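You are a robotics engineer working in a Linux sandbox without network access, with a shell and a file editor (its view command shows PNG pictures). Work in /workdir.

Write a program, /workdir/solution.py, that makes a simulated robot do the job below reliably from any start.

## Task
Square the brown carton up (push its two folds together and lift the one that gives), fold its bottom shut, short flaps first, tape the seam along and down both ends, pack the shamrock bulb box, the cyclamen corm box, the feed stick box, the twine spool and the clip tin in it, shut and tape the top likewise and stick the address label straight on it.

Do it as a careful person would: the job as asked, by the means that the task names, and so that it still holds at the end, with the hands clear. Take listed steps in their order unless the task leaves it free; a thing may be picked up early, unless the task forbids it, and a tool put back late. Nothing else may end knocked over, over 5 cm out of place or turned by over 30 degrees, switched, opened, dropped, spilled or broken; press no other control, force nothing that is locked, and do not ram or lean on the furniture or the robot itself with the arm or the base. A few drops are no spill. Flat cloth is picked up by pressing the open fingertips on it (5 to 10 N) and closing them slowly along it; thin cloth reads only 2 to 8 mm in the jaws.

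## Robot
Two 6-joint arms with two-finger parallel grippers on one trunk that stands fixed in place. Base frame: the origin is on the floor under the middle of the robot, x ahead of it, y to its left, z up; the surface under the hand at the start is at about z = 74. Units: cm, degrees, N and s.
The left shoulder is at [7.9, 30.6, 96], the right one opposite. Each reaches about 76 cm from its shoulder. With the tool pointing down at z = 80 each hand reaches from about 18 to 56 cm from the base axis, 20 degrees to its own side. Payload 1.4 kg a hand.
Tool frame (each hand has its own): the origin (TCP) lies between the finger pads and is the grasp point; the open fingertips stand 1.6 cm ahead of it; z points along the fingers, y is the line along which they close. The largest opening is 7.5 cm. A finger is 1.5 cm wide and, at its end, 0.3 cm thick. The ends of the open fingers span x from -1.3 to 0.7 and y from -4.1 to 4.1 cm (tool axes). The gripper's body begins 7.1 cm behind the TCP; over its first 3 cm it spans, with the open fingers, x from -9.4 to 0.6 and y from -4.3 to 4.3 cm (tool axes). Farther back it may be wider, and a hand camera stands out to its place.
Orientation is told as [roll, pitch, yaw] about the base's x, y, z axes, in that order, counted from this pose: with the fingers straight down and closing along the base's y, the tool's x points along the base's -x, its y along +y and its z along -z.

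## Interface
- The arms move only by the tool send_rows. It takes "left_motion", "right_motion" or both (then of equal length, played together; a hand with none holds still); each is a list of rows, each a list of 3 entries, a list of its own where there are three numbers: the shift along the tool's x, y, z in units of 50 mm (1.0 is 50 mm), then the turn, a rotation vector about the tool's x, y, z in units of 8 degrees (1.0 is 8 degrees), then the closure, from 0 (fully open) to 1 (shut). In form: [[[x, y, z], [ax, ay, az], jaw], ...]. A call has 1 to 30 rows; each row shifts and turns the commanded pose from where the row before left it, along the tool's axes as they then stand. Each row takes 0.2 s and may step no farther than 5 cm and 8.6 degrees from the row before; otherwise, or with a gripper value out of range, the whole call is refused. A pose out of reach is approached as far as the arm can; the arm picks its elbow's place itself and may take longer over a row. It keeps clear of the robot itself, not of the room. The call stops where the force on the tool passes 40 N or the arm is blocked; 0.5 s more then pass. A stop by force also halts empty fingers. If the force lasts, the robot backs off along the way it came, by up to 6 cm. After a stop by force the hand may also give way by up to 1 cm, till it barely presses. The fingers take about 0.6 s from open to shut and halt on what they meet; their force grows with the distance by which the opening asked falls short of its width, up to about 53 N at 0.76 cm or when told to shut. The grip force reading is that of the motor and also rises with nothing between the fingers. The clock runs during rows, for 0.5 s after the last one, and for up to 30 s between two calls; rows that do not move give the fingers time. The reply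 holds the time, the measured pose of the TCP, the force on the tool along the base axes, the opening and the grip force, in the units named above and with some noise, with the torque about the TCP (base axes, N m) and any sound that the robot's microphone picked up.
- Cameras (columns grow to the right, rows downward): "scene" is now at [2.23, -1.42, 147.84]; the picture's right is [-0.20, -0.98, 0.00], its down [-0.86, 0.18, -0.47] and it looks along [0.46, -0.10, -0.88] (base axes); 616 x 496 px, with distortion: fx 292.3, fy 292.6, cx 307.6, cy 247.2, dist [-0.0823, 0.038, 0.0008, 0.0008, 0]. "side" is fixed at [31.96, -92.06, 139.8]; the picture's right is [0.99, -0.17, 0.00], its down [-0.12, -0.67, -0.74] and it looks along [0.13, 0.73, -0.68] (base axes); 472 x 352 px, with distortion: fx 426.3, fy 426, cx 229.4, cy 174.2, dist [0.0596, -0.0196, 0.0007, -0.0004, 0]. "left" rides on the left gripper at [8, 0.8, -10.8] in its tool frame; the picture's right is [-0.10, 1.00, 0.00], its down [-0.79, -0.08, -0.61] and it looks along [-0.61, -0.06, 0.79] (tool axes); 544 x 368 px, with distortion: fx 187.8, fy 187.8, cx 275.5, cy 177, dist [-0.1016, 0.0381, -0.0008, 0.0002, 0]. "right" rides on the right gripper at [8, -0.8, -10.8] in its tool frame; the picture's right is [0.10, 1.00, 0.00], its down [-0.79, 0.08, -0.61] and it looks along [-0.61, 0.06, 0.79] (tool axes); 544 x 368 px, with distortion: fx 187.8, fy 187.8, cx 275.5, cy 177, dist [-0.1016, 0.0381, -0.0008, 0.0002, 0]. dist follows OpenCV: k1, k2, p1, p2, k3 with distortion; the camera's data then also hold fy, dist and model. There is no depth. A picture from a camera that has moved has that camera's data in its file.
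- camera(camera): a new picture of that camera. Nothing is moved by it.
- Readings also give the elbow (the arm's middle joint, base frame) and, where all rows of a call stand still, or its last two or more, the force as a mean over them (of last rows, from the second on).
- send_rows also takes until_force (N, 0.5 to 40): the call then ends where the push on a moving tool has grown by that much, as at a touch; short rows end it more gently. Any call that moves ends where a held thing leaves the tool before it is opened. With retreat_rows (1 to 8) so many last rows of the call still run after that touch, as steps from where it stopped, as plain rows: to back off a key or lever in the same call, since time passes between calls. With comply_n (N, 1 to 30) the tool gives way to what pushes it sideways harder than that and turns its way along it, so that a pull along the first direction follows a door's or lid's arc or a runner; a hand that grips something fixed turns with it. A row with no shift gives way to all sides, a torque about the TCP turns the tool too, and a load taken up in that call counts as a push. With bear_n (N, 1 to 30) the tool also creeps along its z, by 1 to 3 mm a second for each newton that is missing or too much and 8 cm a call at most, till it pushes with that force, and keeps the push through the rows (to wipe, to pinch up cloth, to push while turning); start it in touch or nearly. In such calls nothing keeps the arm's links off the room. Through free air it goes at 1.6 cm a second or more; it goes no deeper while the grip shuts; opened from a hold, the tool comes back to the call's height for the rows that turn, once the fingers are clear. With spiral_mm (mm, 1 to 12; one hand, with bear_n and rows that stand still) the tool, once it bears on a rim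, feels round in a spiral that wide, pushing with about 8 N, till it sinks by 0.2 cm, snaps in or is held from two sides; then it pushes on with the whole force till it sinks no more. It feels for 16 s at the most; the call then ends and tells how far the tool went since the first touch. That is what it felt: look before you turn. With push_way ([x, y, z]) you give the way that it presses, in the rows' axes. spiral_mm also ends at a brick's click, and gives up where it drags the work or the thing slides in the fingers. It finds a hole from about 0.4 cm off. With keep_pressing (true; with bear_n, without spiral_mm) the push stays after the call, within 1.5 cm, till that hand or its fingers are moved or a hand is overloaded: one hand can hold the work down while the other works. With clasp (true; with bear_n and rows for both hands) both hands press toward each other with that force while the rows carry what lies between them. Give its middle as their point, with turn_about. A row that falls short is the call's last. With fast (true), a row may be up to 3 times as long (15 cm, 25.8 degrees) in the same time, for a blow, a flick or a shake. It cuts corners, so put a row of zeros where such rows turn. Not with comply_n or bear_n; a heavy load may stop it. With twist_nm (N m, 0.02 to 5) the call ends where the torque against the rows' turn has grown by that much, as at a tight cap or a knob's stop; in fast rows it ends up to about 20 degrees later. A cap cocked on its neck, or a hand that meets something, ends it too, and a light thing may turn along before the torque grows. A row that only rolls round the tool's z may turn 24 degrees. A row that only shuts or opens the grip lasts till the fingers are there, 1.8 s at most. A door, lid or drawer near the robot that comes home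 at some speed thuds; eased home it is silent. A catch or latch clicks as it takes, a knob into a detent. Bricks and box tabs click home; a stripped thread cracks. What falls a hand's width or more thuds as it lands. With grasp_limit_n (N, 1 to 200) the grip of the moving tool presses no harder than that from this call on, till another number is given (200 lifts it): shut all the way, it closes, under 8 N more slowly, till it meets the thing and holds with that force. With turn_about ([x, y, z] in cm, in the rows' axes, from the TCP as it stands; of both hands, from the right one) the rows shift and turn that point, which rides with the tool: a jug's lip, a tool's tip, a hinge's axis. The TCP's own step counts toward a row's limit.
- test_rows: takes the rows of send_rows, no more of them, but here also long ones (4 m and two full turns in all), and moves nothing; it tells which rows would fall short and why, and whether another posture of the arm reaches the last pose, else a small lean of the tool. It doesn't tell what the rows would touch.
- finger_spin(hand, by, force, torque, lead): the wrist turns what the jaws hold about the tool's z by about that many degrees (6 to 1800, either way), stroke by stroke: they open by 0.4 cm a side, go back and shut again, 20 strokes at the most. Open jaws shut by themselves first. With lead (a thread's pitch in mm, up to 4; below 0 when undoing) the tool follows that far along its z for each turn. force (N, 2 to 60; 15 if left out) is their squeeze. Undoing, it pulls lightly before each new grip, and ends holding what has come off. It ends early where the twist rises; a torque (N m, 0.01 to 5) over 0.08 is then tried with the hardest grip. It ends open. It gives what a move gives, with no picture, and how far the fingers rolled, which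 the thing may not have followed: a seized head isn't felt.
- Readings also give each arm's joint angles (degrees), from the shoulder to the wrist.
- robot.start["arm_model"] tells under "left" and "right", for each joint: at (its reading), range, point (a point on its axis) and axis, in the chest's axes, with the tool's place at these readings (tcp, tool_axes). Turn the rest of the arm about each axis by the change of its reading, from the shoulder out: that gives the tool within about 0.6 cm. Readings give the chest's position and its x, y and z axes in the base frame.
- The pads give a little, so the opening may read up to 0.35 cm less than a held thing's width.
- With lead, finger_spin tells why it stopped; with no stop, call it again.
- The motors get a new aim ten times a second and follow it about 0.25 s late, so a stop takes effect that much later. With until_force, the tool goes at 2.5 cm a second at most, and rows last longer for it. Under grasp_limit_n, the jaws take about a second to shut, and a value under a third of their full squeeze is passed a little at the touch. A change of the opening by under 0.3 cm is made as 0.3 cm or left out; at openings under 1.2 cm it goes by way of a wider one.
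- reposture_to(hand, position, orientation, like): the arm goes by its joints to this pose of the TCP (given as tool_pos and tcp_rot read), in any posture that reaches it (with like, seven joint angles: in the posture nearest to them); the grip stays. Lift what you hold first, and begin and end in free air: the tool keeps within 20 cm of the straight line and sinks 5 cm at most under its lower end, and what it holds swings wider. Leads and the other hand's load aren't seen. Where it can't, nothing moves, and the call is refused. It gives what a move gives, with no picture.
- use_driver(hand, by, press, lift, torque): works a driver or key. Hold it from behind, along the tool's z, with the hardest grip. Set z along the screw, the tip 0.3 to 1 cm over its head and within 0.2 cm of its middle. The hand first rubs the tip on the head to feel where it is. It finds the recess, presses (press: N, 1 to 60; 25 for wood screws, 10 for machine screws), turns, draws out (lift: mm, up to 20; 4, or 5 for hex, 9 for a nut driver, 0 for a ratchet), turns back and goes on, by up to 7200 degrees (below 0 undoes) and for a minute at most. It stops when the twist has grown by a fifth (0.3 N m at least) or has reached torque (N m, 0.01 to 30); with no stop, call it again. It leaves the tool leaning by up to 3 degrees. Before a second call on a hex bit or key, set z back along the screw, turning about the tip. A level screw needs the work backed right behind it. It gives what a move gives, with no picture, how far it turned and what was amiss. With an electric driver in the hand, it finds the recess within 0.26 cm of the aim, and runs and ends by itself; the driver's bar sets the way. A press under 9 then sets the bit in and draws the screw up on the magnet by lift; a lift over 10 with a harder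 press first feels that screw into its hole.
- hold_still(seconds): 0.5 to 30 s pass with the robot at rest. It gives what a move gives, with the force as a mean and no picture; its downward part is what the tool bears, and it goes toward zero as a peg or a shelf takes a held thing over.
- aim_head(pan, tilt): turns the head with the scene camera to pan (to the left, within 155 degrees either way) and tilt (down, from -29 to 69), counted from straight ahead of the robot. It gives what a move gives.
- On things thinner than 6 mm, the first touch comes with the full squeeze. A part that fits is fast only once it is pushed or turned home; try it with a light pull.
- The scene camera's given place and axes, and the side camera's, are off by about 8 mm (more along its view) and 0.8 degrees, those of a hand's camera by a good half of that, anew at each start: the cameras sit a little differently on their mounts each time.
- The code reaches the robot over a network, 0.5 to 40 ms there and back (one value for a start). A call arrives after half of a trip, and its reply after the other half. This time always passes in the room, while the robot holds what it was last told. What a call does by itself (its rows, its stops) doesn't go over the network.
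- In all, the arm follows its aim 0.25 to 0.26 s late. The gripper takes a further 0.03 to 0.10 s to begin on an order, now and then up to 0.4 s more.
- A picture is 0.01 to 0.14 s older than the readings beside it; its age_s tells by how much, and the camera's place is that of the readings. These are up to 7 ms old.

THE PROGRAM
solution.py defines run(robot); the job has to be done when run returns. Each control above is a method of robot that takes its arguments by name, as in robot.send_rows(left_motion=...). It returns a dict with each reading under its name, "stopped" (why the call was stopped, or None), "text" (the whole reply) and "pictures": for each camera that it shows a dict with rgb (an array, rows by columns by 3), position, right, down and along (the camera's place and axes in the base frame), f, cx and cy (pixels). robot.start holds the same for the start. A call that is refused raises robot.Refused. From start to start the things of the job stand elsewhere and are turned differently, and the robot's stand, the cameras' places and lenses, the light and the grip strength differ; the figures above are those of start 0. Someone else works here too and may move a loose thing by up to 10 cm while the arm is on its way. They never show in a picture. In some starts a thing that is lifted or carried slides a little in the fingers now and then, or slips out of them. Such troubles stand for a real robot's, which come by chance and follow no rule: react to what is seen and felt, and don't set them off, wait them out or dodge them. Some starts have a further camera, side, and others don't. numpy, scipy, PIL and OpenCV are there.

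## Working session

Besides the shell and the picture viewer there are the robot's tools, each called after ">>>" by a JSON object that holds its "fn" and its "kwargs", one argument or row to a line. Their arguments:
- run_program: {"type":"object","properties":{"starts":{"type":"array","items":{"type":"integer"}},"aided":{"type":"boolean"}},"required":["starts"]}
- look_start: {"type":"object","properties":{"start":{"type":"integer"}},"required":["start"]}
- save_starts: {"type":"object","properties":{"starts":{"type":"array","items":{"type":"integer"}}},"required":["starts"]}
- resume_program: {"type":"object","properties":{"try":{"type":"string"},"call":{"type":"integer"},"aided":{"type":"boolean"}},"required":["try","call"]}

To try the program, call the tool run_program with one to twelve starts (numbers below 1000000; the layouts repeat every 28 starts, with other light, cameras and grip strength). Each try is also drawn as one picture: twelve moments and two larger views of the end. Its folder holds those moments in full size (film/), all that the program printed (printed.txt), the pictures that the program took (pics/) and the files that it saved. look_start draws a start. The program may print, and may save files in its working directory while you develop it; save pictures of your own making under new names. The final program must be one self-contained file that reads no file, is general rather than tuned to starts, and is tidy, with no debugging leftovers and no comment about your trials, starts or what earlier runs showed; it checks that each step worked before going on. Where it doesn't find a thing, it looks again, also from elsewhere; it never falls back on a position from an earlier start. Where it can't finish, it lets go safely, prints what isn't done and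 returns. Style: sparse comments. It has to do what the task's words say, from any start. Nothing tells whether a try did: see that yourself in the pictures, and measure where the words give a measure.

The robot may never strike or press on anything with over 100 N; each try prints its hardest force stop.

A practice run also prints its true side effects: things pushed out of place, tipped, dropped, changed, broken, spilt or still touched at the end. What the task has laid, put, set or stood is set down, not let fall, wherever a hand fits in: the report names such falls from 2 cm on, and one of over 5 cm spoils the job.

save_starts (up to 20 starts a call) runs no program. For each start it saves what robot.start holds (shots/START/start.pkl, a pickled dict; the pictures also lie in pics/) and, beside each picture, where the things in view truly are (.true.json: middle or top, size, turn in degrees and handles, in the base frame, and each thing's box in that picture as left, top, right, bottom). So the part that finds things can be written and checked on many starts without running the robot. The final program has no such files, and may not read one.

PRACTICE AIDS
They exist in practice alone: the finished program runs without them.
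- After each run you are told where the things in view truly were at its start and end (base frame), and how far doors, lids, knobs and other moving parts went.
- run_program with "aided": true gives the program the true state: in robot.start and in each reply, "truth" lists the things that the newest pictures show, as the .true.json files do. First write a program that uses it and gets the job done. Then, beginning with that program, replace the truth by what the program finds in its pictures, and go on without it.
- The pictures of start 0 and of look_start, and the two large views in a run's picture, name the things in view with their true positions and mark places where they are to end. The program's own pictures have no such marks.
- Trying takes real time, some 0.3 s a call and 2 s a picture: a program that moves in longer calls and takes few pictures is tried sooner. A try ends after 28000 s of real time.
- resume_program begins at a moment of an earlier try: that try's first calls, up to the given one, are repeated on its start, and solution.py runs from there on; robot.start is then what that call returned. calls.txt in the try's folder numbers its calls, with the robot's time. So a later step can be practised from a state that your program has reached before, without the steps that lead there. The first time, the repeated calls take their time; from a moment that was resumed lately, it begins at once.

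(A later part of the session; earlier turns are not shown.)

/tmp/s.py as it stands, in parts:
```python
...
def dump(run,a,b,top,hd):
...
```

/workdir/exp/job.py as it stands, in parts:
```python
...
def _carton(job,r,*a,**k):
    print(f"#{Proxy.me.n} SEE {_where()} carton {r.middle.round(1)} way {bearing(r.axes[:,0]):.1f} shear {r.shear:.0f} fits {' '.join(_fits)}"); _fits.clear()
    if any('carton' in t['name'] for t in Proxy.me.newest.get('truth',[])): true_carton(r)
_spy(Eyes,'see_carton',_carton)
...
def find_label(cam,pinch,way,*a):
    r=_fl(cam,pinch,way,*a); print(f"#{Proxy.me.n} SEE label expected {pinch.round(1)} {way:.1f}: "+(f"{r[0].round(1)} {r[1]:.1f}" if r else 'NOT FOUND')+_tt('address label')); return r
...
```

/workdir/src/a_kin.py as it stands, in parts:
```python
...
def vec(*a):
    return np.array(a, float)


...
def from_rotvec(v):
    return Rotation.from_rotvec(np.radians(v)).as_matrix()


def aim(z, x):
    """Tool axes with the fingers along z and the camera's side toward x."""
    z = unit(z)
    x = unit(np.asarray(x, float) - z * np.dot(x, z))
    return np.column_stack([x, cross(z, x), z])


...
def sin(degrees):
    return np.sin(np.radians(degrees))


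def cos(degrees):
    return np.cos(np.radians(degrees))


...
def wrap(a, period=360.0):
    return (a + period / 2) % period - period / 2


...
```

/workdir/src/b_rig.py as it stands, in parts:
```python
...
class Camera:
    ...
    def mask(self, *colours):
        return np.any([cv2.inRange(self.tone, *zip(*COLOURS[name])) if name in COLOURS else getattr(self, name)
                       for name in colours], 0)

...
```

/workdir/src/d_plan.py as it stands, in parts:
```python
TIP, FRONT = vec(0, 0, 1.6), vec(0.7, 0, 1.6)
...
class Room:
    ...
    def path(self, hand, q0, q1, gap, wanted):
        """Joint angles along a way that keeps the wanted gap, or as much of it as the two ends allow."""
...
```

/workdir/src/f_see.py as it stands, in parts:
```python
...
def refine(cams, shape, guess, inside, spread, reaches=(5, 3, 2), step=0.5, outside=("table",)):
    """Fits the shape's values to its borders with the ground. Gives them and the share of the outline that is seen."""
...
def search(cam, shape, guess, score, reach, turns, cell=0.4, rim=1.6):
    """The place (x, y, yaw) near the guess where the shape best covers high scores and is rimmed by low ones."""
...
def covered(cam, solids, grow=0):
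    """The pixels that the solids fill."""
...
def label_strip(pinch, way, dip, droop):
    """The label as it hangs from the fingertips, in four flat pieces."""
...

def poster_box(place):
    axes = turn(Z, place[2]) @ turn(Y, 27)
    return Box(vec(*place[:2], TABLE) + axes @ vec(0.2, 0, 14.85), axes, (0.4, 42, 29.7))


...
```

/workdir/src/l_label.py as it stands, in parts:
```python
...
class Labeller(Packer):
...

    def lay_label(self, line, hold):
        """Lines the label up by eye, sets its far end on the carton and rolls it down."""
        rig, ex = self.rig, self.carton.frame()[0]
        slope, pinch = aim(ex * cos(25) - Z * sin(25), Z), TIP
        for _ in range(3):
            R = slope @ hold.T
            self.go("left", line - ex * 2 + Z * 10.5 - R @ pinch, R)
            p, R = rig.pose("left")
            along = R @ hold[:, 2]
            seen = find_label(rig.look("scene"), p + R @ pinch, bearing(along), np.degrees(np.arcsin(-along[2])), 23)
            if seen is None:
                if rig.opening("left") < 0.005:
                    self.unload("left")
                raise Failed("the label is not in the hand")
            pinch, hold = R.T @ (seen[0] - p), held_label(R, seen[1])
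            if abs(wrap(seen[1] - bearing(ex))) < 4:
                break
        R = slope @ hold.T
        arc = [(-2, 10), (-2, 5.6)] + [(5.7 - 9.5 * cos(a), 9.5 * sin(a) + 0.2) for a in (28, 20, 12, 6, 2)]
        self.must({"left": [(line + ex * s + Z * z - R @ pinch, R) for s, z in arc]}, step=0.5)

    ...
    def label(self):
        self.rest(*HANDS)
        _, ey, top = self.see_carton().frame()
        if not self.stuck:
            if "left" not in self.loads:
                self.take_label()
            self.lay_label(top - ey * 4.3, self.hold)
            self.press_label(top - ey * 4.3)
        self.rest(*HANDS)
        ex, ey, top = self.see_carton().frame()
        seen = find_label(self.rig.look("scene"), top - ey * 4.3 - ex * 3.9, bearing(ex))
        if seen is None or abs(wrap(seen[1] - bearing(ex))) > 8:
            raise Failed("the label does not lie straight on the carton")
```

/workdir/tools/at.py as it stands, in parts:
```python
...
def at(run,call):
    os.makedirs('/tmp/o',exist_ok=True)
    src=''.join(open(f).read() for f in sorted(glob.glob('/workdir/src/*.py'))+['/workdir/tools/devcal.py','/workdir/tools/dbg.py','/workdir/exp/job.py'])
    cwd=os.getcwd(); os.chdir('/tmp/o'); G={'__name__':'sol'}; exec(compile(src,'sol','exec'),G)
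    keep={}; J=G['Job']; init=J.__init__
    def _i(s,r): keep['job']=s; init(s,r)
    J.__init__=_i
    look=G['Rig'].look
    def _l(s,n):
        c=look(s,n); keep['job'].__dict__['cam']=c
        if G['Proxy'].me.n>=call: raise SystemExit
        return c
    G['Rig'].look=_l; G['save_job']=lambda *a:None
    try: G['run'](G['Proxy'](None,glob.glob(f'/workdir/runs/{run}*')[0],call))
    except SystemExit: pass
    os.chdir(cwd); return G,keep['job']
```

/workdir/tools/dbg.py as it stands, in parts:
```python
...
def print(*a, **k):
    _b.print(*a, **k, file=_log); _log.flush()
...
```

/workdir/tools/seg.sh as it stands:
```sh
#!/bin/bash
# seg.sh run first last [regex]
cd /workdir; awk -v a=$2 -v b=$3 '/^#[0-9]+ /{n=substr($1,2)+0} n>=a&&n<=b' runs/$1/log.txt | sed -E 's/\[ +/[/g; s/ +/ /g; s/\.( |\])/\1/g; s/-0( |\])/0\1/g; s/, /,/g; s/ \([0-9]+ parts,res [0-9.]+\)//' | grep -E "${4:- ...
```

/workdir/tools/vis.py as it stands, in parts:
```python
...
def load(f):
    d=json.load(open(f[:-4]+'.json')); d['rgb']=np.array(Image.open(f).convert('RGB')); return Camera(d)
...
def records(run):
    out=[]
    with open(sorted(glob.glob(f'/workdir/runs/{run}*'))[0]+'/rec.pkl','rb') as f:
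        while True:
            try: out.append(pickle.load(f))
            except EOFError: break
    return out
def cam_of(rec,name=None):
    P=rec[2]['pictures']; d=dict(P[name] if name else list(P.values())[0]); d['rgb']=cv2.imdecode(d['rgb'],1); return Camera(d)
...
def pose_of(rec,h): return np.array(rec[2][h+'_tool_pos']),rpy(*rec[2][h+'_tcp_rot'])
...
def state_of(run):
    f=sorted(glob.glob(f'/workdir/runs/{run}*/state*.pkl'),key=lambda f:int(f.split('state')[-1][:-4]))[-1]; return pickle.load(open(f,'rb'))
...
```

View /workdir/v/a.png

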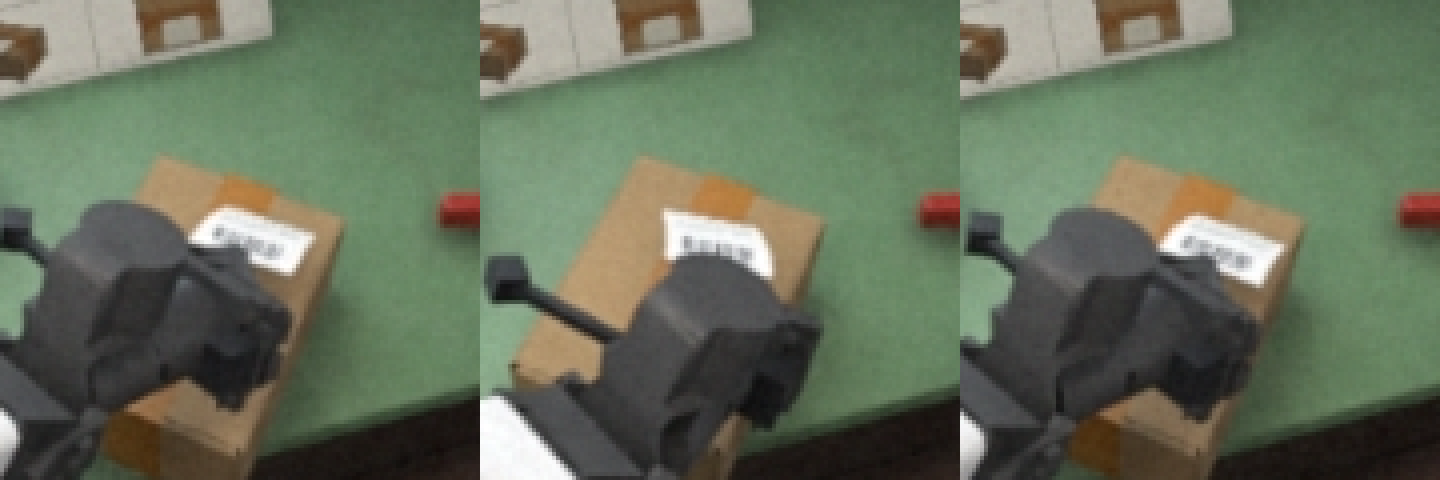

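```bash
cd /workdir; cat > /tmp/t3.py <<'E'
import sys,re,os; sys.path.insert(0,'tools'); from vis import *
out=[]
for d in sorted(glob.glob('runs/1[012]*')):
    if not os.path.exists(d+'/log.txt'): continue
    L=[l for l in open(d+'/log.txt') if 'SEE label expected' in l and 'TRUE' in l]
    if not L: continue
    try: st=state_of(os.path.basename(d))
    except Exception: continue
    rs=records(os.path.basename(d)) if os.path.exists(d+'/rec.pkl') else None
    if rs is None or sorted(glob.glob(d+'*'))[0]!=d: continue
    for l in L[:4]:
        n=int(l.split()[0][1:]); v=[float(x) for x in re.findall(r'-?\d+\.?\d*',l.split('expected')[1].split(':')[0])]
        if v[2]<88: continue
        ty=float(re.search(r' y(-?[\d.]+)',l).group(1)); c=cam_of(rs[n]); e=st['rig']['head_error']; c.name='scene'
        c.pos,c.R=c.pos+c.R@e[3:],c.R@from_rotvec(e[:3])
        last=[r for r in rs[:n] if r[0]=='send_rows'][-1]
        out.append((os.path.basename(d),n,vars(c),vec(*v[:3]),v[3],ty+90,pose_of(last,'left')))
pickle.dump(out,open('/tmp/labels.pkl','wb')); print(len(out))
E
time python3 /tmp/t3.py; sed -n '/^def label_strip/,/^def /p;/^def refine/,/^def /p' src/f_see.py src/e_things.py; sed -n '/^def edge_/,/^def /p' src/f_see.py | head -40; grep -n '"white"' src/*.py | head -3
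```

```text
54
def refine(cams, shape, guess, inside, spread, reaches=(5, 3, 2), step=0.5, outside=("table",)):
    """Fits the shape's values to its borders with the ground. Gives them and the share of the outline that is seen."""
    values, spread = np.array(guess, float), np.array(spread, float)
    masks = [(cam.mask(*inside) & ~own_hand(cam), cam.mask(*outside) & ~cam.mask(*inside)) for cam in cams]
    for reach in reaches:
        found = [borders(cam, shape(values), *pair, reach, step) for cam, pair in zip(cams, masks)]
        for scale in (0.5 * reach, 0.25 * reach):
            trials = [shape(values + change) for change in np.vstack([0 * spread, np.diag(spread) * 0.002])]
            r, *moved = (np.concatenate([misses(cam, solids, border) for cam, border in zip(cams, found)])
                         for solids in trials)
            J = (np.array(moved) - r).T / 0.002
            weights = 0.5 / (1 + (r / scale) ** 2) ** 2
            cover = np.linalg.inv((J.T * weights) @ J + np.eye(len(values)))
            values = values - spread * (cover @ ((J.T * weights) @ r + (values - guess) / spread))
    return values, (np.abs(r) < 1.2).sum() / max(1, sum(border[3] for border in found))


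def plan_view(cam, image, middle, half, z, cell):
def label_strip(pinch, way, dip, droop):
    """The label as it hangs from the fingertips, in four flat pieces."""
    ahead, across = heading(way), heading(way + 90) * LABEL[1] / 2
    dips = dip + droop * vec(0, 0.55, 0.9, 1)
    steps = vec(1.8, 3.2, 3.2, 3.2)[:, None] * (np.outer(cos(dips), ahead) - np.outer(sin(dips), Z))
    joints = pinch - steps[0] + np.cumsum(np.vstack([0 * Z, steps]), 0)
    return [np.array([a + across, a - across, b + across, b - across]) for a, b in zip(joints, joints[1:])]


def find_label(cam, pinch, way, dip=0.0, droop=0.0):
src/b_rig.py:17:    "white": ((-0.36, -0.12), (-0.34, -0.03), (0.15, 1.2)),
src/f_see.py:272:    others, least = (("white", "printed"), 0.12) if colour == "green" else (("white",), 0.3)
src/f_see.py:301:    colours, ground = ("warm", "card", "tape"), ("table", "white", "grey")
real	0m8.203s
user	0m5.620s
sys	0m2.362s
```

```bash
cd /workdir; cat > /tmp/t4.py <<'E'
import sys; sys.path.insert(0,'tools'); from vis import *
D=pickle.load(open('/tmp/labels.pkl','rb'))
def fl(cam,pinch,way,dip,droop):
    def shape(v): return label_strip(vec(*v[:2], pinch[2]), v[2], dip, v[3])
    ground = ("table", "card", "tape")
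    score = np.float32(cam.mask("white")) - 0.5 * cam.mask(*ground)
    fits=[]
    for a in range(-24,25,8):
        place, fit = search(cam, lambda p: shape(np.r_[p, droop]), vec(*pinch[:2], way), score, 2.5, [a], 0.25, 1.0)
        values, seen = refine([cam], shape, np.r_[place, droop], ("white",), (1, 1, 8, droop / 4 + 1e-3), (4, 3, 2), 0.3, ground)
        fits.append((seen,fit,*values))
    return fits
E=[]
for run,n,cv,pinch,way,true,pose in D:
    c=object.__new__(Camera); vars(c).update(cv)
    o=find_label(c,pinch,way,25,23); f=fl(c,pinch,way,25,23); b=max(f)
    far=[x for x in f if abs(x[4]-b[4])>6]
    eo,en=(np.nan if o is None else wrap(o[1]-true)),wrap(b[4]-true); E.append((wrap(way-true),eo,en))
    if abs(eo)>3 or abs(en)>3 or o is None or (far and max(far)[0]>b[0]-.1) or abs(E[-1][0])>4: print(run,n,f"expected {wrap(way-true):.1f} old {eo:.1f} new {en:.1f} seen {b[0]:.2f} fit {b[1]:.2f} runner-up {max(far)[0] if far else 0:.2f}")
print(np.nanmedian(E,0),np.nanstd(E,0))
E
time python3 /tmp/t4.py
```

```text
104_start22 515 expected -0.8 old -3.8 new -2.3 seen 0.66 fit 0.94 runner-up 0.60
108_start10 513 expected -1.2 old -1.2 new -2.4 seen 0.69 fit 0.91 runner-up 0.61
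116_start28 505 expected -1.7 old -0.8 new 5.0 seen 0.75 fit 0.87 runner-up 0.70
116_start30 556 expected -0.1 old -1.8 new -1.6 seen 0.67 fit 0.90 runner-up 0.58
116_start35 536 expected -0.2 old -1.1 new 0.8 seen 0.72 fit 0.93 runner-up 0.72
116_start41 529 expected -0.6 old 0.3 new 0.5 seen 0.76 fit 1.02 runner-up 0.73
116_start55 531 expected -2.1 old -2.3 new 3.6 seen 0.69 fit 0.80 runner-up 0.50
118_start39 511 expected -0.9 old -0.1 new 3.4 seen 0.76 fit 0.80 runner-up 0.34
118_start44 498 expected -1.9 old -0.3 new -0.1 seen 0.72 fit 0.99 runner-up 0.67
118_start56 555 expected -1.0 old -1.6 new -0.7 seen 0.71 fit 0.97 runner-up 0.64
118_start69 507 expected -0.9 old -0.5 new 3.8 seen 0.77 fit 0.85 runner-up 0.39
122_start171 502 expected -0.3 old -12.2 new 0.8 seen 0.69 fit 0.84 runner-up 0.63
122_start171 504 expected -17.0 old 3.7 new 3.7 seen 0.73 fit 0.87 runner-up 0.63
122_start171 506 expected 0.5 old -18.6 new -1.2 seen 0.66 fit 0.88 runner-up 0.59
[-0.85 -0.56 -0.21] [2.32 3.02 1.52]
real	0m6.865s
user	0m6.544s
sys	0m0.497s
```

```bash
cd /workdir; cat > /tmp/t4.py <<'E'
import sys; sys.path.insert(0,'tools'); from vis import *
D=pickle.load(open('/tmp/labels.pkl','rb'))
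def fl(cam,pinch,way,dip,droop):
    def shape(v): return label_strip(vec(*v[:2], pinch[2]), v[2], dip, v[3])
    ground = ("table", "card", "tape")
    score = np.float32(cam.mask("white")) - cam.mask(*ground)
    fits=[]
    for a in range(-24,25,8):
        place, fit = search(cam, lambda p: shape(np.r_[p, droop]), vec(*pinch[:2], way), score, 2.5, [a], 0.25, 1.0)
        values, seen = refine([cam], shape, np.r_[place, droop], ("white",), (1, 1, 8, droop / 4 + 1e-3), (4, 3, 2), 0.3, ground)
        fits.append((score[covered(cam,shape(values))].sum()-K*abs(values[2]-way),seen,*values,fit))
    return fits
for K,off in ((0.5,0),(0.5,12),(0.5,-12)):
  E=[]
  for run,n,cv,pinch,way,true,pose in D:
    c=object.__new__(Camera); vars(c).update(cv); way+=off
    f=fl(c,pinch,way,25,23); b=max(f)
    far=[x for x in f if abs(x[4]-b[4])>6]
    en=wrap(b[4]-true); E.append((wrap(way-true),en,b[1],b[-1]))
    if abs(en)>3.5 or (not off and far and max(far)[0]>b[0]-12): print(run,n,f"expected {wrap(way-true):.1f} new {en:.1f} score {b[0]:.0f} seen {b[1]:.2f} runner-up {max(far)[0] if far else 0:.0f}")
  print(K,off,np.nanmedian(E,0),np.nanstd(E,0),np.min(E,0))
E
time python3 /tmp/t4.py; sed -n '/^def covered/,/^def /p' src/f_see.py src/c_shape.py src/b_rig.py
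```

```text
103_start15 494 expected -0.8 new 4.6 score 441 seen 0.61 runner-up 369
104_start11 561 expected -0.4 new 4.5 score 550 seen 0.61 runner-up 436
104_start22 515 expected -0.8 new -18.0 score 211 seen 0.46 runner-up 211
104_start3 491 expected -1.7 new -11.4 score 320 seen 0.53 runner-up 314
108_start1 508 expected -0.1 new 7.7 score 575 seen 0.56 runner-up 518
108_start10 513 expected -1.2 new 7.5 score 308 seen 0.61 runner-up 284
108_start15 518 expected -1.2 new 3.7 score 473 seen 0.69 runner-up 393
111_start24 489 expected 0.4 new 12.2 score 313 seen 0.47 runner-up 277
111_start25 533 expected -1.5 new 7.4 score 306 seen 0.54 runner-up 297
111_start26 498 expected -1.6 new 7.6 score 380 seen 0.54 runner-up 337
111_start7 569 expected -1.5 new 15.9 score 246 seen 0.54 runner-up 244
111_start8 518 expected -1.3 new 11.9 score 460 seen 0.41 runner-up 458
116_start30 556 expected -0.1 new 11.9 score 268 seen 0.58 runner-up 250
116_start33 517 expected -1.4 new 10.0 score 392 seen 0.50 runner-up 356
116_start35 536 expected -0.2 new 7.5 score 254 seen 0.72 runner-up 235
116_start45 508 expected 0.9 new 15.0 score 318 seen 0.47 runner-up 296
116_start49 526 expected -1.0 new 7.0 score 307 seen 0.67 runner-up 276
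116_start50 554 expected -0.2 new 8.9 score 341 seen 0.54 runner-up 339
117_start48 523 expected -1.0 new -1.6 score 340 seen 0.68 runner-up 332
118_start29 538 expected -1.0 new 11.8 score 451 seen 0.48 runner-up 448
118_start34 479 expected 1.0 new -15.2 score 358 seen 0.45 runner-up 349
118_start44 498 expected -1.9 new 7.9 score 209 seen 0.67 runner-up 196
118_start53 524 expected -1.7 new 7.5 score 365 seen 0.61 runner-up 324
118_start54 499 expected -1.6 new 12.1 score 451 seen 0.46 runner-up 431
118_start56 555 expected -1.0 new -18.3 score 274 seen 0.46 runner-up 261
119_start36 510 expected -0.7 new 9.7 score 234 seen 0.58 runner-up 226
122_start149 554 expected -0.2 new 9.0 score 482 seen 0.49 runner-up 424
122_start155 519 expected -0.3 new 9.0 score 302 seen 0.61 runner-up 281
122_start169 606 expected -1.1 new 9.0 score 450 seen 0.53 runner-up 449
122_start170 537 expected 0.1 new 10.4 score 405 seen 0.54 runner-up 384
122_start171 506 expected 0.5 new 11.0 score 221 seen 0.55 runner-up 202
122_start172 496 expected 0.6 new 9.7 score 422 seen 0.55 runner-up 381
122_start175 532 expected -0.3 new 8.2 score 344 seen 0.59 runner-up 341
122_start177 510 expected 0.2 new 12.6 score 377 seen 0.49 runner-up 367
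0.5 0 [-0.85  4.53  0.61  1.13] [2.32 7.53 0.1  0.09] [-17.   -18.32   0.41   0.98]
104_start22 515 expected 11.2 new 11.3 score 229 seen 0.46 runner-up 203
104_start3 491 expected 10.3 new -4.7 score 345 seen 0.76 runner-up 272
108_start10 513 expected 10.8 new 7.5 score 315 seen 0.62 runner-up 279
108_start21 538 expected 10.4 new 16.5 score 281 seen 0.44 runner-up 267
111_start13 523 expected 10.7 new -7.8 score 564 seen 0.54 runner-up 508
111_start25 533 expected 10.5 new 16.5 score 294 seen 0.51 runner-up 292
111_start7 569 expected 10.5 new 12.8 score 268 seen 0.50 runner-up 239
116_start28 505 expected 10.3 new -10.9 score 323 seen 0.49 runner-up 315
116_start30 556 expected 11.9 new 12.5 score 274 seen 0.60 runner-up 255
116_start33 517 expected 10.6 new 13.4 score 363 seen 0.52 runner-up 359
116_start35 536 expected 11.8 new 5.1 score 255 seen 0.79 runner-up 224
116_start40 549 expected 11.6 new 4.5 score 383 seen 0.61 runner-up 353
116_start49 526 expected 11.0 new 10.9 score 329 seen 0.59 runner-up 297
116_start50 554 expected 11.8 new 5.9 score 371 seen 0.55 runner-up 347
116_start55 531 expected 9.9 new 11.0 score 298 seen 0.47 runner-up 287
118_start34 479 expected 13.0 new 11.4 score 335 seen 0.55 runner-up 315
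118_start39 511 expected 11.1 new 11.8 score 406 seen 0.52 runner-up 406
118_start44 498 expected 10.1 new 9.5 score 215 seen 0.65 runner-up 201
118_start53 524 expected 10.3 new 12.5 score 345 seen 0.51 runner-up 338
118_start56 555 expected 11.0 new 5.0 score 276 seen 0.78 runner-up 228
119_start36 510 expected 11.3 new 7.6 score 247 seen 0.65 runner-up 202
122_start155 519 expected 11.7 new 4.9 score 318 seen 0.74 runner-up 287
122_start170 537 expected 12.1 new 7.6 score 425 seen 0.52 runner-up 383
122_start171 502 expected 11.7 new 12.3 score 207 seen 0.60 runner-up 206
122_start171 504 expected -5.0 new 4.1 score 236 seen 0.72 runner-up 185
122_start171 506 expected 12.5 new 13.0 score 222 seen 0.52 runner-up 200
122_start172 496 expected 12.6 new 7.1 score 429 seen 0.59 runner-up 371
122_start175 532 expected 11.7 new 10.5 score 346 seen 0.58 runner-up 340
0.5 12 [11.15  1.66  0.69  1.15] [2.32 6.15 0.1  0.09] [ -5.   -10.85   0.44   0.96]
104_start22 515 expected -12.8 new -15.1 score 211 seen 0.49 runner-up 203
104_start3 491 expected -13.7 new -4.7 score 349 seen 0.76 runner-up 303
108_start10 513 expected -13.2 new 7.5 score 307 seen 0.62 runner-up 283
111_start13 523 expected -13.3 new -7.8 score 570 seen 0.54 runner-up 506
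116_start28 505 expected -13.7 new -10.9 score 333 seen 0.49 runner-up 313
116_start30 556 expected -12.1 new 6.4 score 249 seen 0.62 runner-up 227
116_start35 536 expected -12.2 new 5.1 score 249 seen 0.79 runner-up 224
116_start49 526 expected -13.0 new 3.5 score 293 seen 0.80 runner-up 237
116_start50 554 expected -12.2 new 5.9 score 365 seen 0.55 runner-up 332
118_start34 479 expected -11.0 new -18.5 score 341 seen 0.44 runner-up 325
118_start56 555 expected -13.0 new 5.0 score 270 seen 0.78 runner-up 264
119_start36 510 expected -12.7 new 7.6 score 239 seen 0.65 runner-up 185
122_start155 519 expected -12.3 new 4.9 score 312 seen 0.74 runner-up 209
122_start170 537 expected -11.9 new 7.6 score 417 seen 0.52 runner-up 358
122_start171 504 expected -29.0 new -41.2 score 198 seen 0.39 runner-up 197
122_start171 506 expected -11.5 new -18.6 score 202 seen 0.47 runner-up 189
122_start172 496 expected -11.4 new 7.1 score 423 seen 0.59 runner-up 371
0.5 -12 [-12.85   0.07   0.71   1.18] [2.32 7.69 0.1  0.07] [-29.   -41.2    0.39   0.99]
def covered(cam, solids, grow=0):
    """The pixels that the solids fill."""
    mask = np.zeros(cam.rgb.shape[:2], np.uint8)
    for flat, _ in hulls(cam, solids, TABLE):
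        rim = edge_points(np.c_[flat, np.full(len(flat), TABLE)], True, 2)
        cv2.fillPoly(mask, [np.int32(np.clip(cam.project(rim), -2000, 2000) * 16)], 1, shift=4)
    return cv2.dilate(mask, np.ones((2 * grow + 1,) * 2)) > 0


def arms_in_view(rig, cam):
real	0m15.897s
user	0m15.644s
sys	0m0.412s
```

```bash
cd /workdir; cat > /tmp/t4.py <<'E'
import sys; sys.path.insert(0,'tools'); from vis import *
D=pickle.load(open('/tmp/labels.pkl','rb'))
def fl(cam,pinch,way,dip,droop,starts,reaches,sp):
    def shape(v): return label_strip(vec(*v[:2], pinch[2]), v[2], dip, v[3])
    ground = ("table", "card", "tape")
    score = np.float32(cam.mask("white")) - .5*cam.mask(*ground)
    fits=[]
    for a in starts:
        place, fit = search(cam, lambda p: shape(np.r_[p, droop]), vec(*pinch[:2], way), score, 2.5, a, 0.25, 1.0)
        values, seen = refine([cam], shape, np.r_[place, droop], ("white",), (1, 1, sp, droop / 4 + 1e-3), reaches, 0.3, ground)
        fits.append((seen,values[2],fit))
    return fits
for name,starts,reaches,sp in (('two',([0],np.arange(-24,25,4)),(4,3,2),8),('two long',([0],np.arange(-24,25,4)),(6,5,4,3,2),12),('three long',([0],[-16],[16]),(6,5,4,3,2),12)):
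  for off in (0,8,-8,18,-18):
    E=[]
    for run,n,cv,pinch,way,true,pose in D:
        if n==504 and '171' in run: way=true
        c=object.__new__(Camera); vars(c).update(cv); way+=off
        f=fl(c,pinch,way,25,23,starts,reaches,sp)
        E.append([wrap(max(f,key=lambda x:x[0]-K*abs(x[1]-way))[1]-true) for K in (0,.004)])
    print(name,off,'mean',np.mean(E,0),'std',np.std(E,0),'max',np.abs(E).max(0))
E
time python3 /tmp/t4.py
```

```text
two 0 mean [-0.68 -0.67] std [0.93 0.94] max [3.64 3.64]
two 8 mean [-0.31 -0.29] std [0.95 0.94] max [3.73 3.73]
two -8 mean [-0.75 -0.78] std [0.92 0.93] max [3.29 3.29]
two 18 mean [-0.5  -0.33] std [1.36 1.83] max [6.02 8.54]
two -18 mean [-0.9 -0.9] std [2.23 2.23] max [15.52 15.52]
two long 0 mean [-0.76 -0.75] std [0.96 0.95] max [3.47 3.47]
two long 8 mean [-0.65 -0.65] std [0.91 0.91] max [3.47 3.47]
two long -8 mean [-0.86 -0.86] std [0.97 0.98] max [3.47 3.47]
two long 18 mean [0.19 0.19] std [1.49 1.49] max [4.51 4.51]
two long -18 mean [-0.84 -0.89] std [1.22 1.19] max [4.7 4.7]
three long 0 mean [-0.42 -0.42] std [1.58 1.56] max [4.43 4.43]
three long 8 mean [-0.54 -0.53] std [1.31 1.33] max [5.93 5.93]
three long -8 mean [-0.74 -0.74] std [0.99 0.99] max [3.64 3.64]
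three long 18 mean [0.16 0.16] std [1.5 1.5] max [4.51 4.51]
three long -18 mean [-0.95 -0.95] std [1.12 1.12] max [4.7 4.7]
real	0m38.061s
user	0m36.067s
sys	0m2.156s
```

```bash
cd /workdir; cat > /tmp/e.py <<'E'
import sys; sys.path.insert(0,'tools'); from sub import *
cut('f_see','''    ground = ("table", "card", "tape")
    score = np.float32(cam.mask("white"))''','''def poster_box''','''    def fitted(turns):
        place, fit = search(cam, lambda p: shape(np.r_[p, droop]), vec(*pinch[:2], way), score, 2.5, turns, 0.25, 1.0)
        return fit, *refine([cam], shape, np.r_[place, droop], ("white",), (1, 1, 12, droop / 4 + 1e-3),
                            (6, 5, 4, 3, 2), 0.3, ground)

    ground = ("table", "card", "tape")
    score = np.float32(cam.mask("white")) - 0.5 * cam.mask(*ground)
    fit, values, seen = max(fitted([0]), fitted(np.arange(-24, 25, 4)), key=lambda found: found[2])
    return (vec(*values[:2], pinch[2]), values[2]) if fit > 0.5 and seen > 0.3 else None


''')
sub('l_label','''                break
        R = slope @ hold.T
        arc''','''                break
        else:
            pinch, hold = TIP, self.hold
        R = slope @ hold.T
        arc''')
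sub('l_label','def lay_label(self, line, hold):','def lay_label(self, line):')
sub('l_label','slope, pinch = aim(ex * cos(25) - Z * sin(25), Z), TIP','slope, pinch, hold = aim(ex * cos(25) - Z * sin(25), Z), TIP, self.hold')
sub('l_label','self.lay_label(top - ey * 4.3, self.hold)','self.lay_label(top - ey * 4.3)')
sub('/workdir/exp/job.py',"if any('carton' in t['name'] for t","if any('carton' in t['name'] and 'inside' not in t['name'] for t")
E
python3 /tmp/e.py; grep -n -A8 "def true_carton" tools/*.py | grep -n "concatenate\|obs" | head -5; W=210 tools/seg.sh 122_start169 388 401 | grep -v '^ carton'; echo ...; W=170 tools/seg.sh 122_start169 440 466 'SEE|Trouble|>>' | grep -v '^ carton'
```

```text
2:tools/dbg.py-100-    obs=[];a=guess.shear;fl=guess.flaps.copy();W=('front','right','back','left')
5:tools/dbg.py-103-        if t['name']=='brown carton': obs.append((None,0,t['centre']))
7:tools/dbg.py-105-            obs.append((None,W.index(w[2]),t['centre'])); a=180-t['now'] if w[2]=='back' else t['now']
9:tools/dbg.py-107-            e=int(w[3]=='top'); fl[e,W.index(w[2])]=t['now']; obs.append((e,W.index(w[2]),t['pivot']))
#388 993s pick<relay | l p[64.9 31.7 77.8] e[-0.1 -0.1 -0.1] a0 F[-1 0 0] o0.0
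#389 995s pick<relay | l p[64.8 31.7 84.1] e[-0.3 -0.1 -0.8] a1 F[-4 0 -2] o5.98
#390 999s go<drag | l p[66.5 31.7 84.9] e[-0.2 0.2 -0.3] a1 F[9 -1 0] o0.0
#392 1007s drag<shift_one | l p[61.7 33.1 84.4] e[-0.4 -0.1 -0.9] a1 F[-7 1 -1] o0.0
#393 1013s go<rest | l p[26 46 101.9] e[0 0 -0.1] a0 F[2 1 2] o0.0
#394 SEE twine spool by scene: [69.7 29.8 76.4] y39 TRUE [69.1,29.3,76.4] y-58.0 t90
#396 1024s go<drag | l p[69.6 29 86.1] e[0 -0.1 1 ] a1 F[1 0 1] o0.0
 >> #397 stopped in row 19 (left hand): the force on the tool passed its limit at 40 N (the readings are from after the stop); the commanded pose is now the measured one stopped in row 19 (left hand): the force
#397 1028s drag<shift_one | l p[65.6 33.9 78.7] e[2.1 -0.4 -6.5] a4 F[2 0 -1] o0.0
Trouble in packing: a move was cut short: stopped in row 19 (left hand): the force on the tool passed its limit at 40 N (the readings are from after the stop); the commanded pose is now the measured one.
#398 1029s let_go<recover | l p[65.6 33.9 78.7] e[0 0 -0.1] a0 F[0 0 0] o0.0 | r p[24 -52 102.9] e[0 0 0] a0 F[0 0 0] o5.34
#399 1030s let_go<recover | l p[64.6 33.9 81.8] e[-0.3 0 -0.7] a1 F[-5 0 0] o0.0
#400 SEE find_carton<let_go carton [41.4 -16.6 79.3] way -82.0 shear 90 fits 0.90/0.00 0.75/0.00 0.71/0.00 0.90/0.00 0.56/0.38 0.77/0.16 0.77/0.14 0.78/0.14 0.26/0.47 0.22/0.48 0.22/0.47 0.60/0.34 0.59/0.33 0.6
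...
#448 SEE twine spool by right: [27.8 4.8 76.4] y73 TRUE [27.4,4.1,76.4] y-107.0 t90
#457 SEE pack_item<pack carton [41.4 -16.6 79.3] way -82.0 shear 90 fits 0.84/0.00
Trouble in packing: the twine spool is not packed.
#459 SEE find_carton<let_go carton [41.4 -16.6 79.3] way -81.9 shear 90 fits 0.83/0.00 0.61/0.00 0.65/0.00 0.83/0.00 0.56/0.26 0.71/0.16 0.70/0.14 0.71/0.14 0.28/0.40 0.2
#463 SEE find_carton<recover carton [41.4 -16.6 79.3] way -81.9 shear 90 fits 0.89/0.00 0.76/0.00 0.70/0.00 0.89/0.00 0.55/0.38 0.77/0.16 0.75/0.14 0.77/0.14 0.26/0.47 0.
#464 SEE gun by scene: [49.1 -61.5 -95.9] TRUE [48.6,-61.5,76.9] y-98.0 t0
#464 SEE clip tin by scene: [42.3 26.4 75.5] y0 TRUE [42.0,26.1,75.5] y-90.0 t0
```

```bash
cd /workdir; sed -n '/^class Packer/,$p' src/k_pack.py
```

```text
class Packer(Taper):
    def fit(self, hand, item):
        """A function that tells how well the hand fits at the item: positive where it reaches and is clear."""
        arm = self.rig.arms[hand]
        gaps = self.room.checker(hand, min(7.5, item.size[1] + 2.2), ("table", "item " + item.name),
                                 self.carton.panels(), ())
        overhead = self.room.boxes["feeder label"].distance(item.rim()).min()

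        def merit(yaw, lean, bank=0.0):
            p, R = item.grip(yaw, lean, bank)
            spare = min(arm.reach(p + Z * up, R) for up in (0, 5)) - 8
            return spare if spare < 0 else min(spare / 5, 2.5, gaps(arm.joints(p, R))[1].min() - 0.4, 3 * overhead - 1)
        return merit

    def pick(self, hand, item, yaw, lean, bank=0.0):
        """Gives False where the item has gone elsewhere or stays behind."""
        rig, room, name = self.rig, self.room, item.name
        p, R = item.grip(yaw, lean, bank)
        skew = 0 if item.round else abs(wrap(yaw - item.yaw, 180))
        jaw = jaw_for(item.size[1] + 2.2 + skew / 10)
        self.go(hand, p + Z * 7, R, jaw, 2)
        self.look_again(hand, name, partial(self.see_item, name), item.middle)
        seen = self.items[name]
        turned = 0 if item.round else wrap(seen.yaw - item.yaw, 180)
        p, R = seen.grip(yaw + turned, lean, bank)
        if np.linalg.norm(rig.goal[hand][0] - p - Z * 7) > 2 or abs(turned) > 12:
            return False
        self.must({hand: [(p + Z * 4.5, R), (p,)]}, step=1.2)
        self.must({hand: [(p, R, 1)]}, grasp_limit_n=SOFT_GRIP)
        if not -0.8 < rig.opening(hand) - item.size[1] < 0.9 + skew / 12 + abs(bank) / 15:
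            self.must({hand: [(p, R, jaw), (p + Z * 7,)]}, step=2)
            self.tumbled.add(name)
            return False
        room.forget("item " + name)
        self.take_up(hand, name, (seen.box().corners() - p) @ R, partial(self.set_down, hand, seen, p, R))
        self.must({hand: [(p + Z * 5,)]}, step=1.5)
        return True

    def release(self, hand, item):
        self.unload(hand)
        self.note(item)
        self.must({hand: [(None, None, jaw_for(self.rig.opening(hand) + 1.2))]})

    def set_down(self, hand, item, p, R):
        self.go(hand, p + Z * 5, R, wanted=2)
        self.must({hand: [(p - Z * 0.3,), ()]}, step=0.8)
        self.release(hand, item)
        self.must({hand: [(p + Z * 7,)]}, step=2)

    def best_packing(self, item, slots):
        """Merit, slot, and the right hand's yaw and lean at the item."""
        merit = self.fit("right", item)
        options = [(merit(yaw, lean) - 0.3 * rank, slot, yaw, lean) for slot in slots
                   for rank, lean in enumerate(slot[3]) for yaw in item.yaws()]
        return max(options, key=lambda option: option[0])

    def stow(self, item, slot, lean):
        """Lowers the held item along the carton's middle, then aslant to its place."""
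        rig, carton = self.rig, self.carton
        ex, ey, _ = carton.frame()
        placed = item.at(carton.middle + ex * slot[0] + ey * slot[1], bearing(ex * slot[2]), TABLE + 2 * CARD)
        p, R = placed.grip(placed.yaw, lean)
        foot = R.T @ (placed.middle - p - Z * placed.size[2] / 2)
        ground = p + R @ foot + Z * abs(sin(slot[4])) * item.size[1] / 2
        # A finger may brush the near wall, but the wrist has to pass the far flap.
        panels = carton.but(middle=carton.middle - ey * 0.4).panels()
        p, R, _ = self.room.ease("right", ground, turn(ex, slot[4]) @ R, foot, item.size[1] + 1, (2, 4, 6), wanted=1.0,
                                 skip=("table", "item"), extra=panels, other=())
        inward = -ey * ((p - carton.middle) @ ey) * 0.85
        tips = [p + inward * min(up / 12, 1) + Z * up for up in (21.5, 17, 12, 7)]
        poses = self.room.stroke("right", tips, [R], [panels] * 4, point=np.zeros(3), opening=item.size[1],
                                 wanted=1.5, other=())
        self.go("right", *poses[0], wanted=2)
        poses.append((p + inward * 0.2 + Z * 3.5, R))
        if rig.follow({"right": poses[1:]}, step=1.5):
            rig.follow({"right": [(p - Z * 0.3,), ()]}, step=0.7)
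        height = rig.pose("right")[0][2]
        if height < p[2] + 4.3 and not self.slipped("right"):
            self.packed[item.name] = slot
            self.release("right", placed)
        self.must({"right": [pose for pose in poses[:0:-1] if pose[0][2] > height] + poses[:1]}, step=2)
        if item.name not in self.packed:
            raise Failed(f"the {item.name} did not go in")

    def best_take(self, item, hands=HANDS, leans=LEANS):
        """Merit, hand, yaw, lean and bank."""
        best = (-np.inf,)
        twists = [(0, 0)] if item.round else list(product((0, 10, -10, 20, -20), (0, 12, -12)))
        for hand in hands:
            merit = self.fit(hand, item)
            for lean, (skew, bank), yaw in product(leans, twists, item.yaws()):
                loss = abs(skew) / 16 + abs(bank) / 12 + lean / 100 + 0.3 * (hand == "right")
                if 2.5 - loss > best[0]:
                    best = max(best, (merit(yaw + skew, lean, bank) - loss, hand, yaw + skew, lean, bank))
        return best

    def overhang(self, points):
        return self.room.boxes["table"].distance(points * (1, 1, 0) + Z * (TABLE - 4)).max()

    def free_slots(self):
        return [slot for slot in SLOTS if slot not in self.packed.values()]

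    def neighbours(self, item):
        return [box for key, box in self.room.boxes.items()
                if key not in ("table", "item " + item.name)] + self.carton.panels()

    def free_place(self, item, take, zones, slots, space):
        """Outside the zones and, if it can be, where the right hand packs the item from."""
        _, hand, _, lean, bank = take
        others = self.neighbours(item)

        def gap(points):
            return min([box.distance(points).min() + 2.1 - space
                        for box in others] + [zone.distance(points).min() for zone in zones])

        spots = [vec(x, y, TABLE + 2) for x in np.arange(self.table[0] + 3, 70, space + 0.4)
                 for y in np.arange(self.table[1] - 3, -18, -space - 0.4)]
        best = (-np.inf, None)
        for spot in sorted((s for s in spots if gap(s) > 4.2), key=lambda s: np.linalg.norm(s - shoulder("right"))):
            far = np.linalg.norm(spot - shoulder("right")) / 25
            if best[0] > 2.4 - far:
                break
            for there in (item.at(spot, to) for to in range(-180, 180, 20)):
                clear = gap(there.rim())
                if clear > 2.1 and self.overhang(there.rim()) < -0.3:
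                    merit = min(self.fit(hand, there)(there.yaw, lean, bank), 1.5, clear / 2.5)
                    if merit > -0.3 and merit + 1 - far > best[0]:
                        merit += np.clip(self.best_packing(there, slots[:1])[0], 0, 1) - far
                        best = max(best, (merit, there), key=lambda option: option[0])
        return best[1]

    def relay(self, item, zones, slots):
        takes = sorted((self.best_take(item, [hand], [lean]) for hand in HANDS for lean in LEANS), reverse=True)
        for space, take in product((2.1, 1), [take for take in takes if take[0] >= min(takes[0][0], 0.2)]):
            there = self.free_place(item, take, zones, slots, space)
            if there:
                break
        else:
            raise Failed(f"no place was found to set the {item.name}")
        _, hand, yaw, lean, bank = take
        self.rest(HANDS[hand == "left"])
        if self.pick(hand, item, yaw, lean, bank):
            self.set_down(hand, there, *there.grip(there.yaw, lean, bank))
        self.rest("right")

    def drag(self, item):
        """Shifts an item that cannot be gripped, with a fingertip behind it or on it. False if there is no way."""
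        others = self.neighbours(item)
        now = np.array([box.distance(item.rim()).min() for box in others])
        for far, way in product((5, 8, 12, 16), map(heading, sorted(range(-180, 180, 20), key=lambda a: -abs(a)))):
            ends = item, item.at(item.middle + way * far, item.yaw)
            swept = np.vstack([item.rim() + way * s for s in np.arange(1, far + 0.5)])
            if self.overhang(swept) > -1.5:
                continue
            if any(box.distance(swept).min() < min(gap, 1.5)
                   for box, gap in zip(others, now)) or self.best_take(ends[1])[0] < 1:
                continue
            back, half = ((item.middle - item.rim()) @ way).max() + 1.3, item.size[2] / 2
            styles = ((Z * half - way, (15, 30), 8, 1), (Z * (1.2 - half) - way * back, (20, 35, 55), 90, 0))
            for (offset, leans, play, press), hand in product(styles, HANDS):
                out = heading(bearing(item.middle - shoulder(hand)))
                choices = [R for lean in leans for R in spun(out * sin(lean) - Z * cos(lean), -Z, (0, 90, -90))]
                start, end = self.room.stroke(hand, [at.middle + offset for at in ends], choices,
                                              [self.carton.panels() + [at.box()] for at in ends],
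                                              stiff=(0.6, 0.6, 0.3), wanted=1.5, play=play,
                                              skip=("item " + item.name,), other=())
                if self.room.cost < 3:
                    self.rest(HANDS[hand == "left"])
                    self.go(hand, start[0] + Z * 5, start[1], 1, 1.5)
                    down, pull = (-Z * 5 * press, TIP), ((way * 2 - Z * 5) * press, TIP)
                    path = [start, (*start, 1, down), (*start, 1, pull), end, (*end, 1, NO_PUSH), (end[0] + Z * 5,)]
                    self.must({hand: path}, step=0.7)
                    self.note(ends[1])
                    self.tumbled.add(item.name)
                    self.rest(hand)
                    self.seek(item.name, partial(self.see_item, item.name), ends[1].middle, far + 3)
                    return True
        return False

    def shift_one(self, names, zones, free):
        """Moves the easiest of these items; where none can be had, one that lies next to them."""
        takes = sorted(((min(self.best_take(self.items[name])[0], 1) - self.items[name].middle[0] / 500, name)
                        for name in names), reverse=True)
        merit, name = takes[0]
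        if merit < 0.2:
            if any(self.drag(self.items[name]) for _, name in takes):
                return
            beside = [i for i in self.items.values()
                      if i.name not in self.packed and np.linalg.norm(i.middle - self.items[name].middle) < 16]
            zones = zones + [Box(self.items[name].middle, np.eye(3), (16, 16, 16))]
            name = max(beside, key=lambda i: self.best_take(i)[0]).name
        item = self.items[name]
        self.relay(item, zones, slots_for(item, free))

    def in_the_way(self, zones, margin):
        return [name for name, item in self.items.items()
                if name not in self.packed and any(z.distance(item.rim()).min() < margin for z in zones)]

    def clear(self, zones, margin=1.7):
        """Gives True if anything had to be moved."""
        for count in range(12):
            blocking = self.in_the_way(zones, margin)
            if not blocking:
                return count > 0
            self.shift_one(blocking, zones, SLOTS)
        raise Failed("the work place could not be cleared")

    def pack_item(self, name):
        for _ in range(8):
            if name in self.packed:
                return
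            item, free = self.items[name], self.free_slots()
            merit, slot, yaw, lean = self.best_packing(item, slots_for(item, free))
            if merit < 0.3:
                self.shift_one([name], [], free)
                continue
            self.rest("left")
            if self.pick("right", item, yaw, lean):
                self.stow(item, slot, lean)
                self.see_carton()
        raise Failed(f"the {name} is not packed")

    def pack(self):
        for name in ITEMS:
            self.pack_item(name)
        self.room.forget("item")
```

```bash
cd /workdir; W=130 tools/seg.sh 122_start169 355 392 'twine|drag|pick' | grep -v '^ carton'; grep -c "drag<" runs/1[12][0-9]_*/log.txt | grep -v ':0'; python3 - <<'E'
import sys; sys.path.insert(0,'tools'); from vis import *
rs=records('122_start169'); print(rs[397][2]['text'][:420]); r=np.array([x[0] for x in rs[397][1]['left_motion']])*5; print(len(r), np.linalg.norm(r,axis=1).round(1)); print(rs[396][2]['left_joint angles'],rs[397][2]['left_joint angles'])
E
```

```text
#355 880s pick<pack_item | r p[30.3 4.8 76.3] e[0.1 0 0.2] a0 F[0 0 1] o6.43
#356 882s pick<pack_item | r p[30.3 4.8 76.2] e[0 0 0.1] a0 F[0 0 0] o4.13
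#357 883s pick<pack_item | r p[30.1 4.4 80.4] e[-0.2 -0.3 -0.7] a1 F[-1 -1 -2] o4.13
#366 914s go<drag | l p[72.7 19.5 84.6] e[0 0 0.5] a0 F[-2 2 1] o0.0
#368 922s drag<shift_one | l p[71.2 27.2 83.5] e[-0.1 -0.2 -0.6] a1 F[0 -1 -1] o0.0
#371 SEE twine spool by scene: [73 27.5 75.9] y83 TRUE [72.6,27.2,75.9] y-72.0 t0
#373 940s go<drag | l p[72.9 26.8 84.9] e[0.2 0 0.9] a1 F[3 0 1] o0.0
#375 948s drag<shift_one | l p[68.6 29.7 83 ] e[-0.3 -0.4 -1 ] a1 F[-2 0 0] o0.0
#378 SEE twine spool by scene: [69.7 29.9 76.4] y36 TRUE [69.7,29.8,75.9] y-75.0 t0
#380 966s go<drag | l p[69.6 29.3 85.8] e[0 0 0.6] a0 F[-6 2 1] o0.0
#382 974s drag<shift_one | l p[63.1 34.5 84.2] e[-0.4 0.1 -1 ] a1 F[-4 0 0] o0.0
#384 SEE twine spool by scene: [67.1 32.1 76.4] y8 TRUE [66.5,31.8,76.4] y-92.0 t90
#385 987s go<pick | l p[65.4 32 84.6] e[-0.4 0.1 -0.3] a1 F[-6 0 0] o6.05
#386 SEE twine spool by left: [66.4 31.8 76.4] y-1 TRUE [66.5,31.8,76.4] y-92.0 t90
#387 989s pick<relay | l p[65 31.6 78.1] e[0 -0.2 0.2] a0 F[-1 0 0] o6.05
#388 993s pick<relay | l p[64.9 31.7 77.8] e[-0.1 -0.1 -0.1] a0 F[-1 0 0] o0.0
#389 995s pick<relay | l p[64.8 31.7 84.1] e[-0.3 -0.1 -0.8] a1 F[-4 0 -2] o5.98
#390 999s go<drag | l p[66.5 31.7 84.9] e[-0.2 0.2 -0.3] a1 F[9 -1 0] o0.0
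#392 1007s drag<shift_one | l p[61.7 33.1 84.4] e[-0.4 -0.1 -0.9] a1 F[-7 1 -1] o0.0
runs/111_start13/log.txt:1
runs/111_start25/log.txt:2
runs/111_start27/log.txt:1
runs/111_start7/log.txt:1
runs/115_start20/log.txt:2
runs/116_start30/log.txt:1
runs/116_start38/log.txt:1
runs/116_start41/log.txt:1
runs/116_start45/log.txt:1
runs/116_start48/log.txt:1
runs/116_start50/log.txt:1
runs/118_start29/log.txt:2
runs/118_start31/log.txt:1
runs/118_start39/log.txt:1
runs/118_start53/log.txt:2
runs/118_start69/log.txt:1
runs/122_start149/log.txt:1
runs/122_start168/log.txt:1
runs/122_start169/log.txt:8
runs/122_start171/log.txt:1
runs/122_start175/log.txt:1
runs/122_start179/log.txt:1
clock: 1028.2
left_tool_pos: [65.38, 33.61, 78.24]
left_tcp_rot: [24.6, 2.4, -89.3]
left_ft_force: [1.8, 0.3, -0.8]
left_torque: [-0.02, -0.05, 0.02]
left_opening: 0.0
left_gripper_force: 0.1
left_joint angles: [1.6, 63.1, 0.0, 59.3, 33.1, 93.1, -88.9]
left_elbow: [31.49, 29.3, 107.9]
right_tool_pos: [23.63, -51.79, 102.88]
right_tcp_rot: [-0.6, -19.2, -40.6]
right_ft_force: [-0.3, -0.1, 0.3]
right_torque: [0.02, -0.
19 [0.9 0.6 0.6 0.6 0.6 0.6 0.6 0.6 1.6 1.6 1.6 0.8 0.8 0.7 0.7 0.7 0.7 0.7 0.7]
[5.5, 69.6, 0.0, 31.0, 50.9, 92.0, -87.9] [1.6, 63.1, 0.0, 59.3, 33.1, 93.1, -88.9]
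```

```bash
cd /workdir; sed -n '/^def find_item/,/^def [a-z_]*(/p' src/f_see.py; grep -h "SEE \(twine\|clip\|feed s\|sham\|cyc\).*TRUE" runs/1[012][0-9]_*/log.txt | python3 -c "
import sys,re
n=0;bad=[]
for l in set(sys.stdin):
    m=re.search(r'SEE (.*) by (\w+): \[(.*?)\] y\S+ TRUE \[(.*?)\] y\S+ t(\S+)',l)
    if not m: bad.append(l.strip()); continue
    a=list(map(float,m[3].split())); b=list(map(float,m[4].split(','))); n+=1
    if abs(a[2]-b[2])>.25: bad.append(l.strip())
print(n,len(bad)); print('\n'.join(x[:120] for x in bad[:14]))"
```

```text
def find_item(cam, name, near, reach, ignore=None, tumbled=False):
    """One that has tumbled may lie on its side."""
    colour, (a, b, c) = ITEMS[name]
    sizes = [(a, b, c), (a, c, b)][:1 + tumbled]
    turns = [0] if a == b and not tumbled else np.arange(-90, 90, 7.5)
    colours = ("green", "sheen") if colour == "green" and cam.name in HANDS else (colour,)
    others, least = (("white", "printed"), 0.12) if colour == "green" else (("white",), 0.3)
    place, face = locate(cam, map(item_shape, sizes), vec(*near[:2], 0), reach, turns, colours, others, ignore, least)
    return None if place is None else Item(name, vec(*place[:2], TABLE + sizes[face][2] / 2), place[2], sizes[face])


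def gun_solids(middle, axes):
1557 52
#292 SEE twine spool by left: NOT FOUND TRUE [16.9, 20.6, 1.9] y-176.0 t0
#63 SEE cyclamen corm box by scene: [39.8  7.7 76.4] y59 TRUE [39.1, 8.3, 76.0] y-120.0 t0
#86 SEE shamrock bulb box by left: NOT FOUND TRUE [49.9, 7.9, 76.0] y-165.0 t0
#65 SEE cyclamen corm box by scene: [41.6 -0.5 76.4] y86 TRUE [41.2, -0.7, 76.0] y-96.0 t0
#494 SEE feed stick box by right: [39.8  5.9 75.2] y14 TRUE [36.7, 5.2, 76.1] y14.0 t90
#415 SEE twine spool by left: NOT FOUND TRUE [71.2, 31.1, 76.4] y-42.0 t90
#75 SEE shamrock bulb box by left: NOT FOUND TRUE [49.9, 7.9, 76.0] y-165.0 t0
#526 SEE feed stick box by scene: NOT FOUND TRUE [36.2, 7.0, 76.1] y25.0 t90
#370 SEE clip tin by left: NOT FOUND TRUE [56.2, 25.7, 75.5] y-61.0 t0
#499 SEE feed stick box by right: [39.5  6.7 75.2] y14 TRUE [36.7, 4.9, 76.1] y14.0 t90
#478 SEE feed stick box by scene: [37.7  4.1 75.2] y4 TRUE [37.2, 3.6, 76.1] y15.0 t90
#294 SEE twine spool by left: NOT FOUND TRUE [16.9, 20.6, 1.9] y-176.0 t0
#534 SEE feed stick box by right: NOT FOUND TRUE [36.2, 7.0, 76.1] y25.0 t90
#76 SEE shamrock bulb box by scene: NOT FOUND TRUE [49.9, 7.9, 76.0] y-165.0 t0
```

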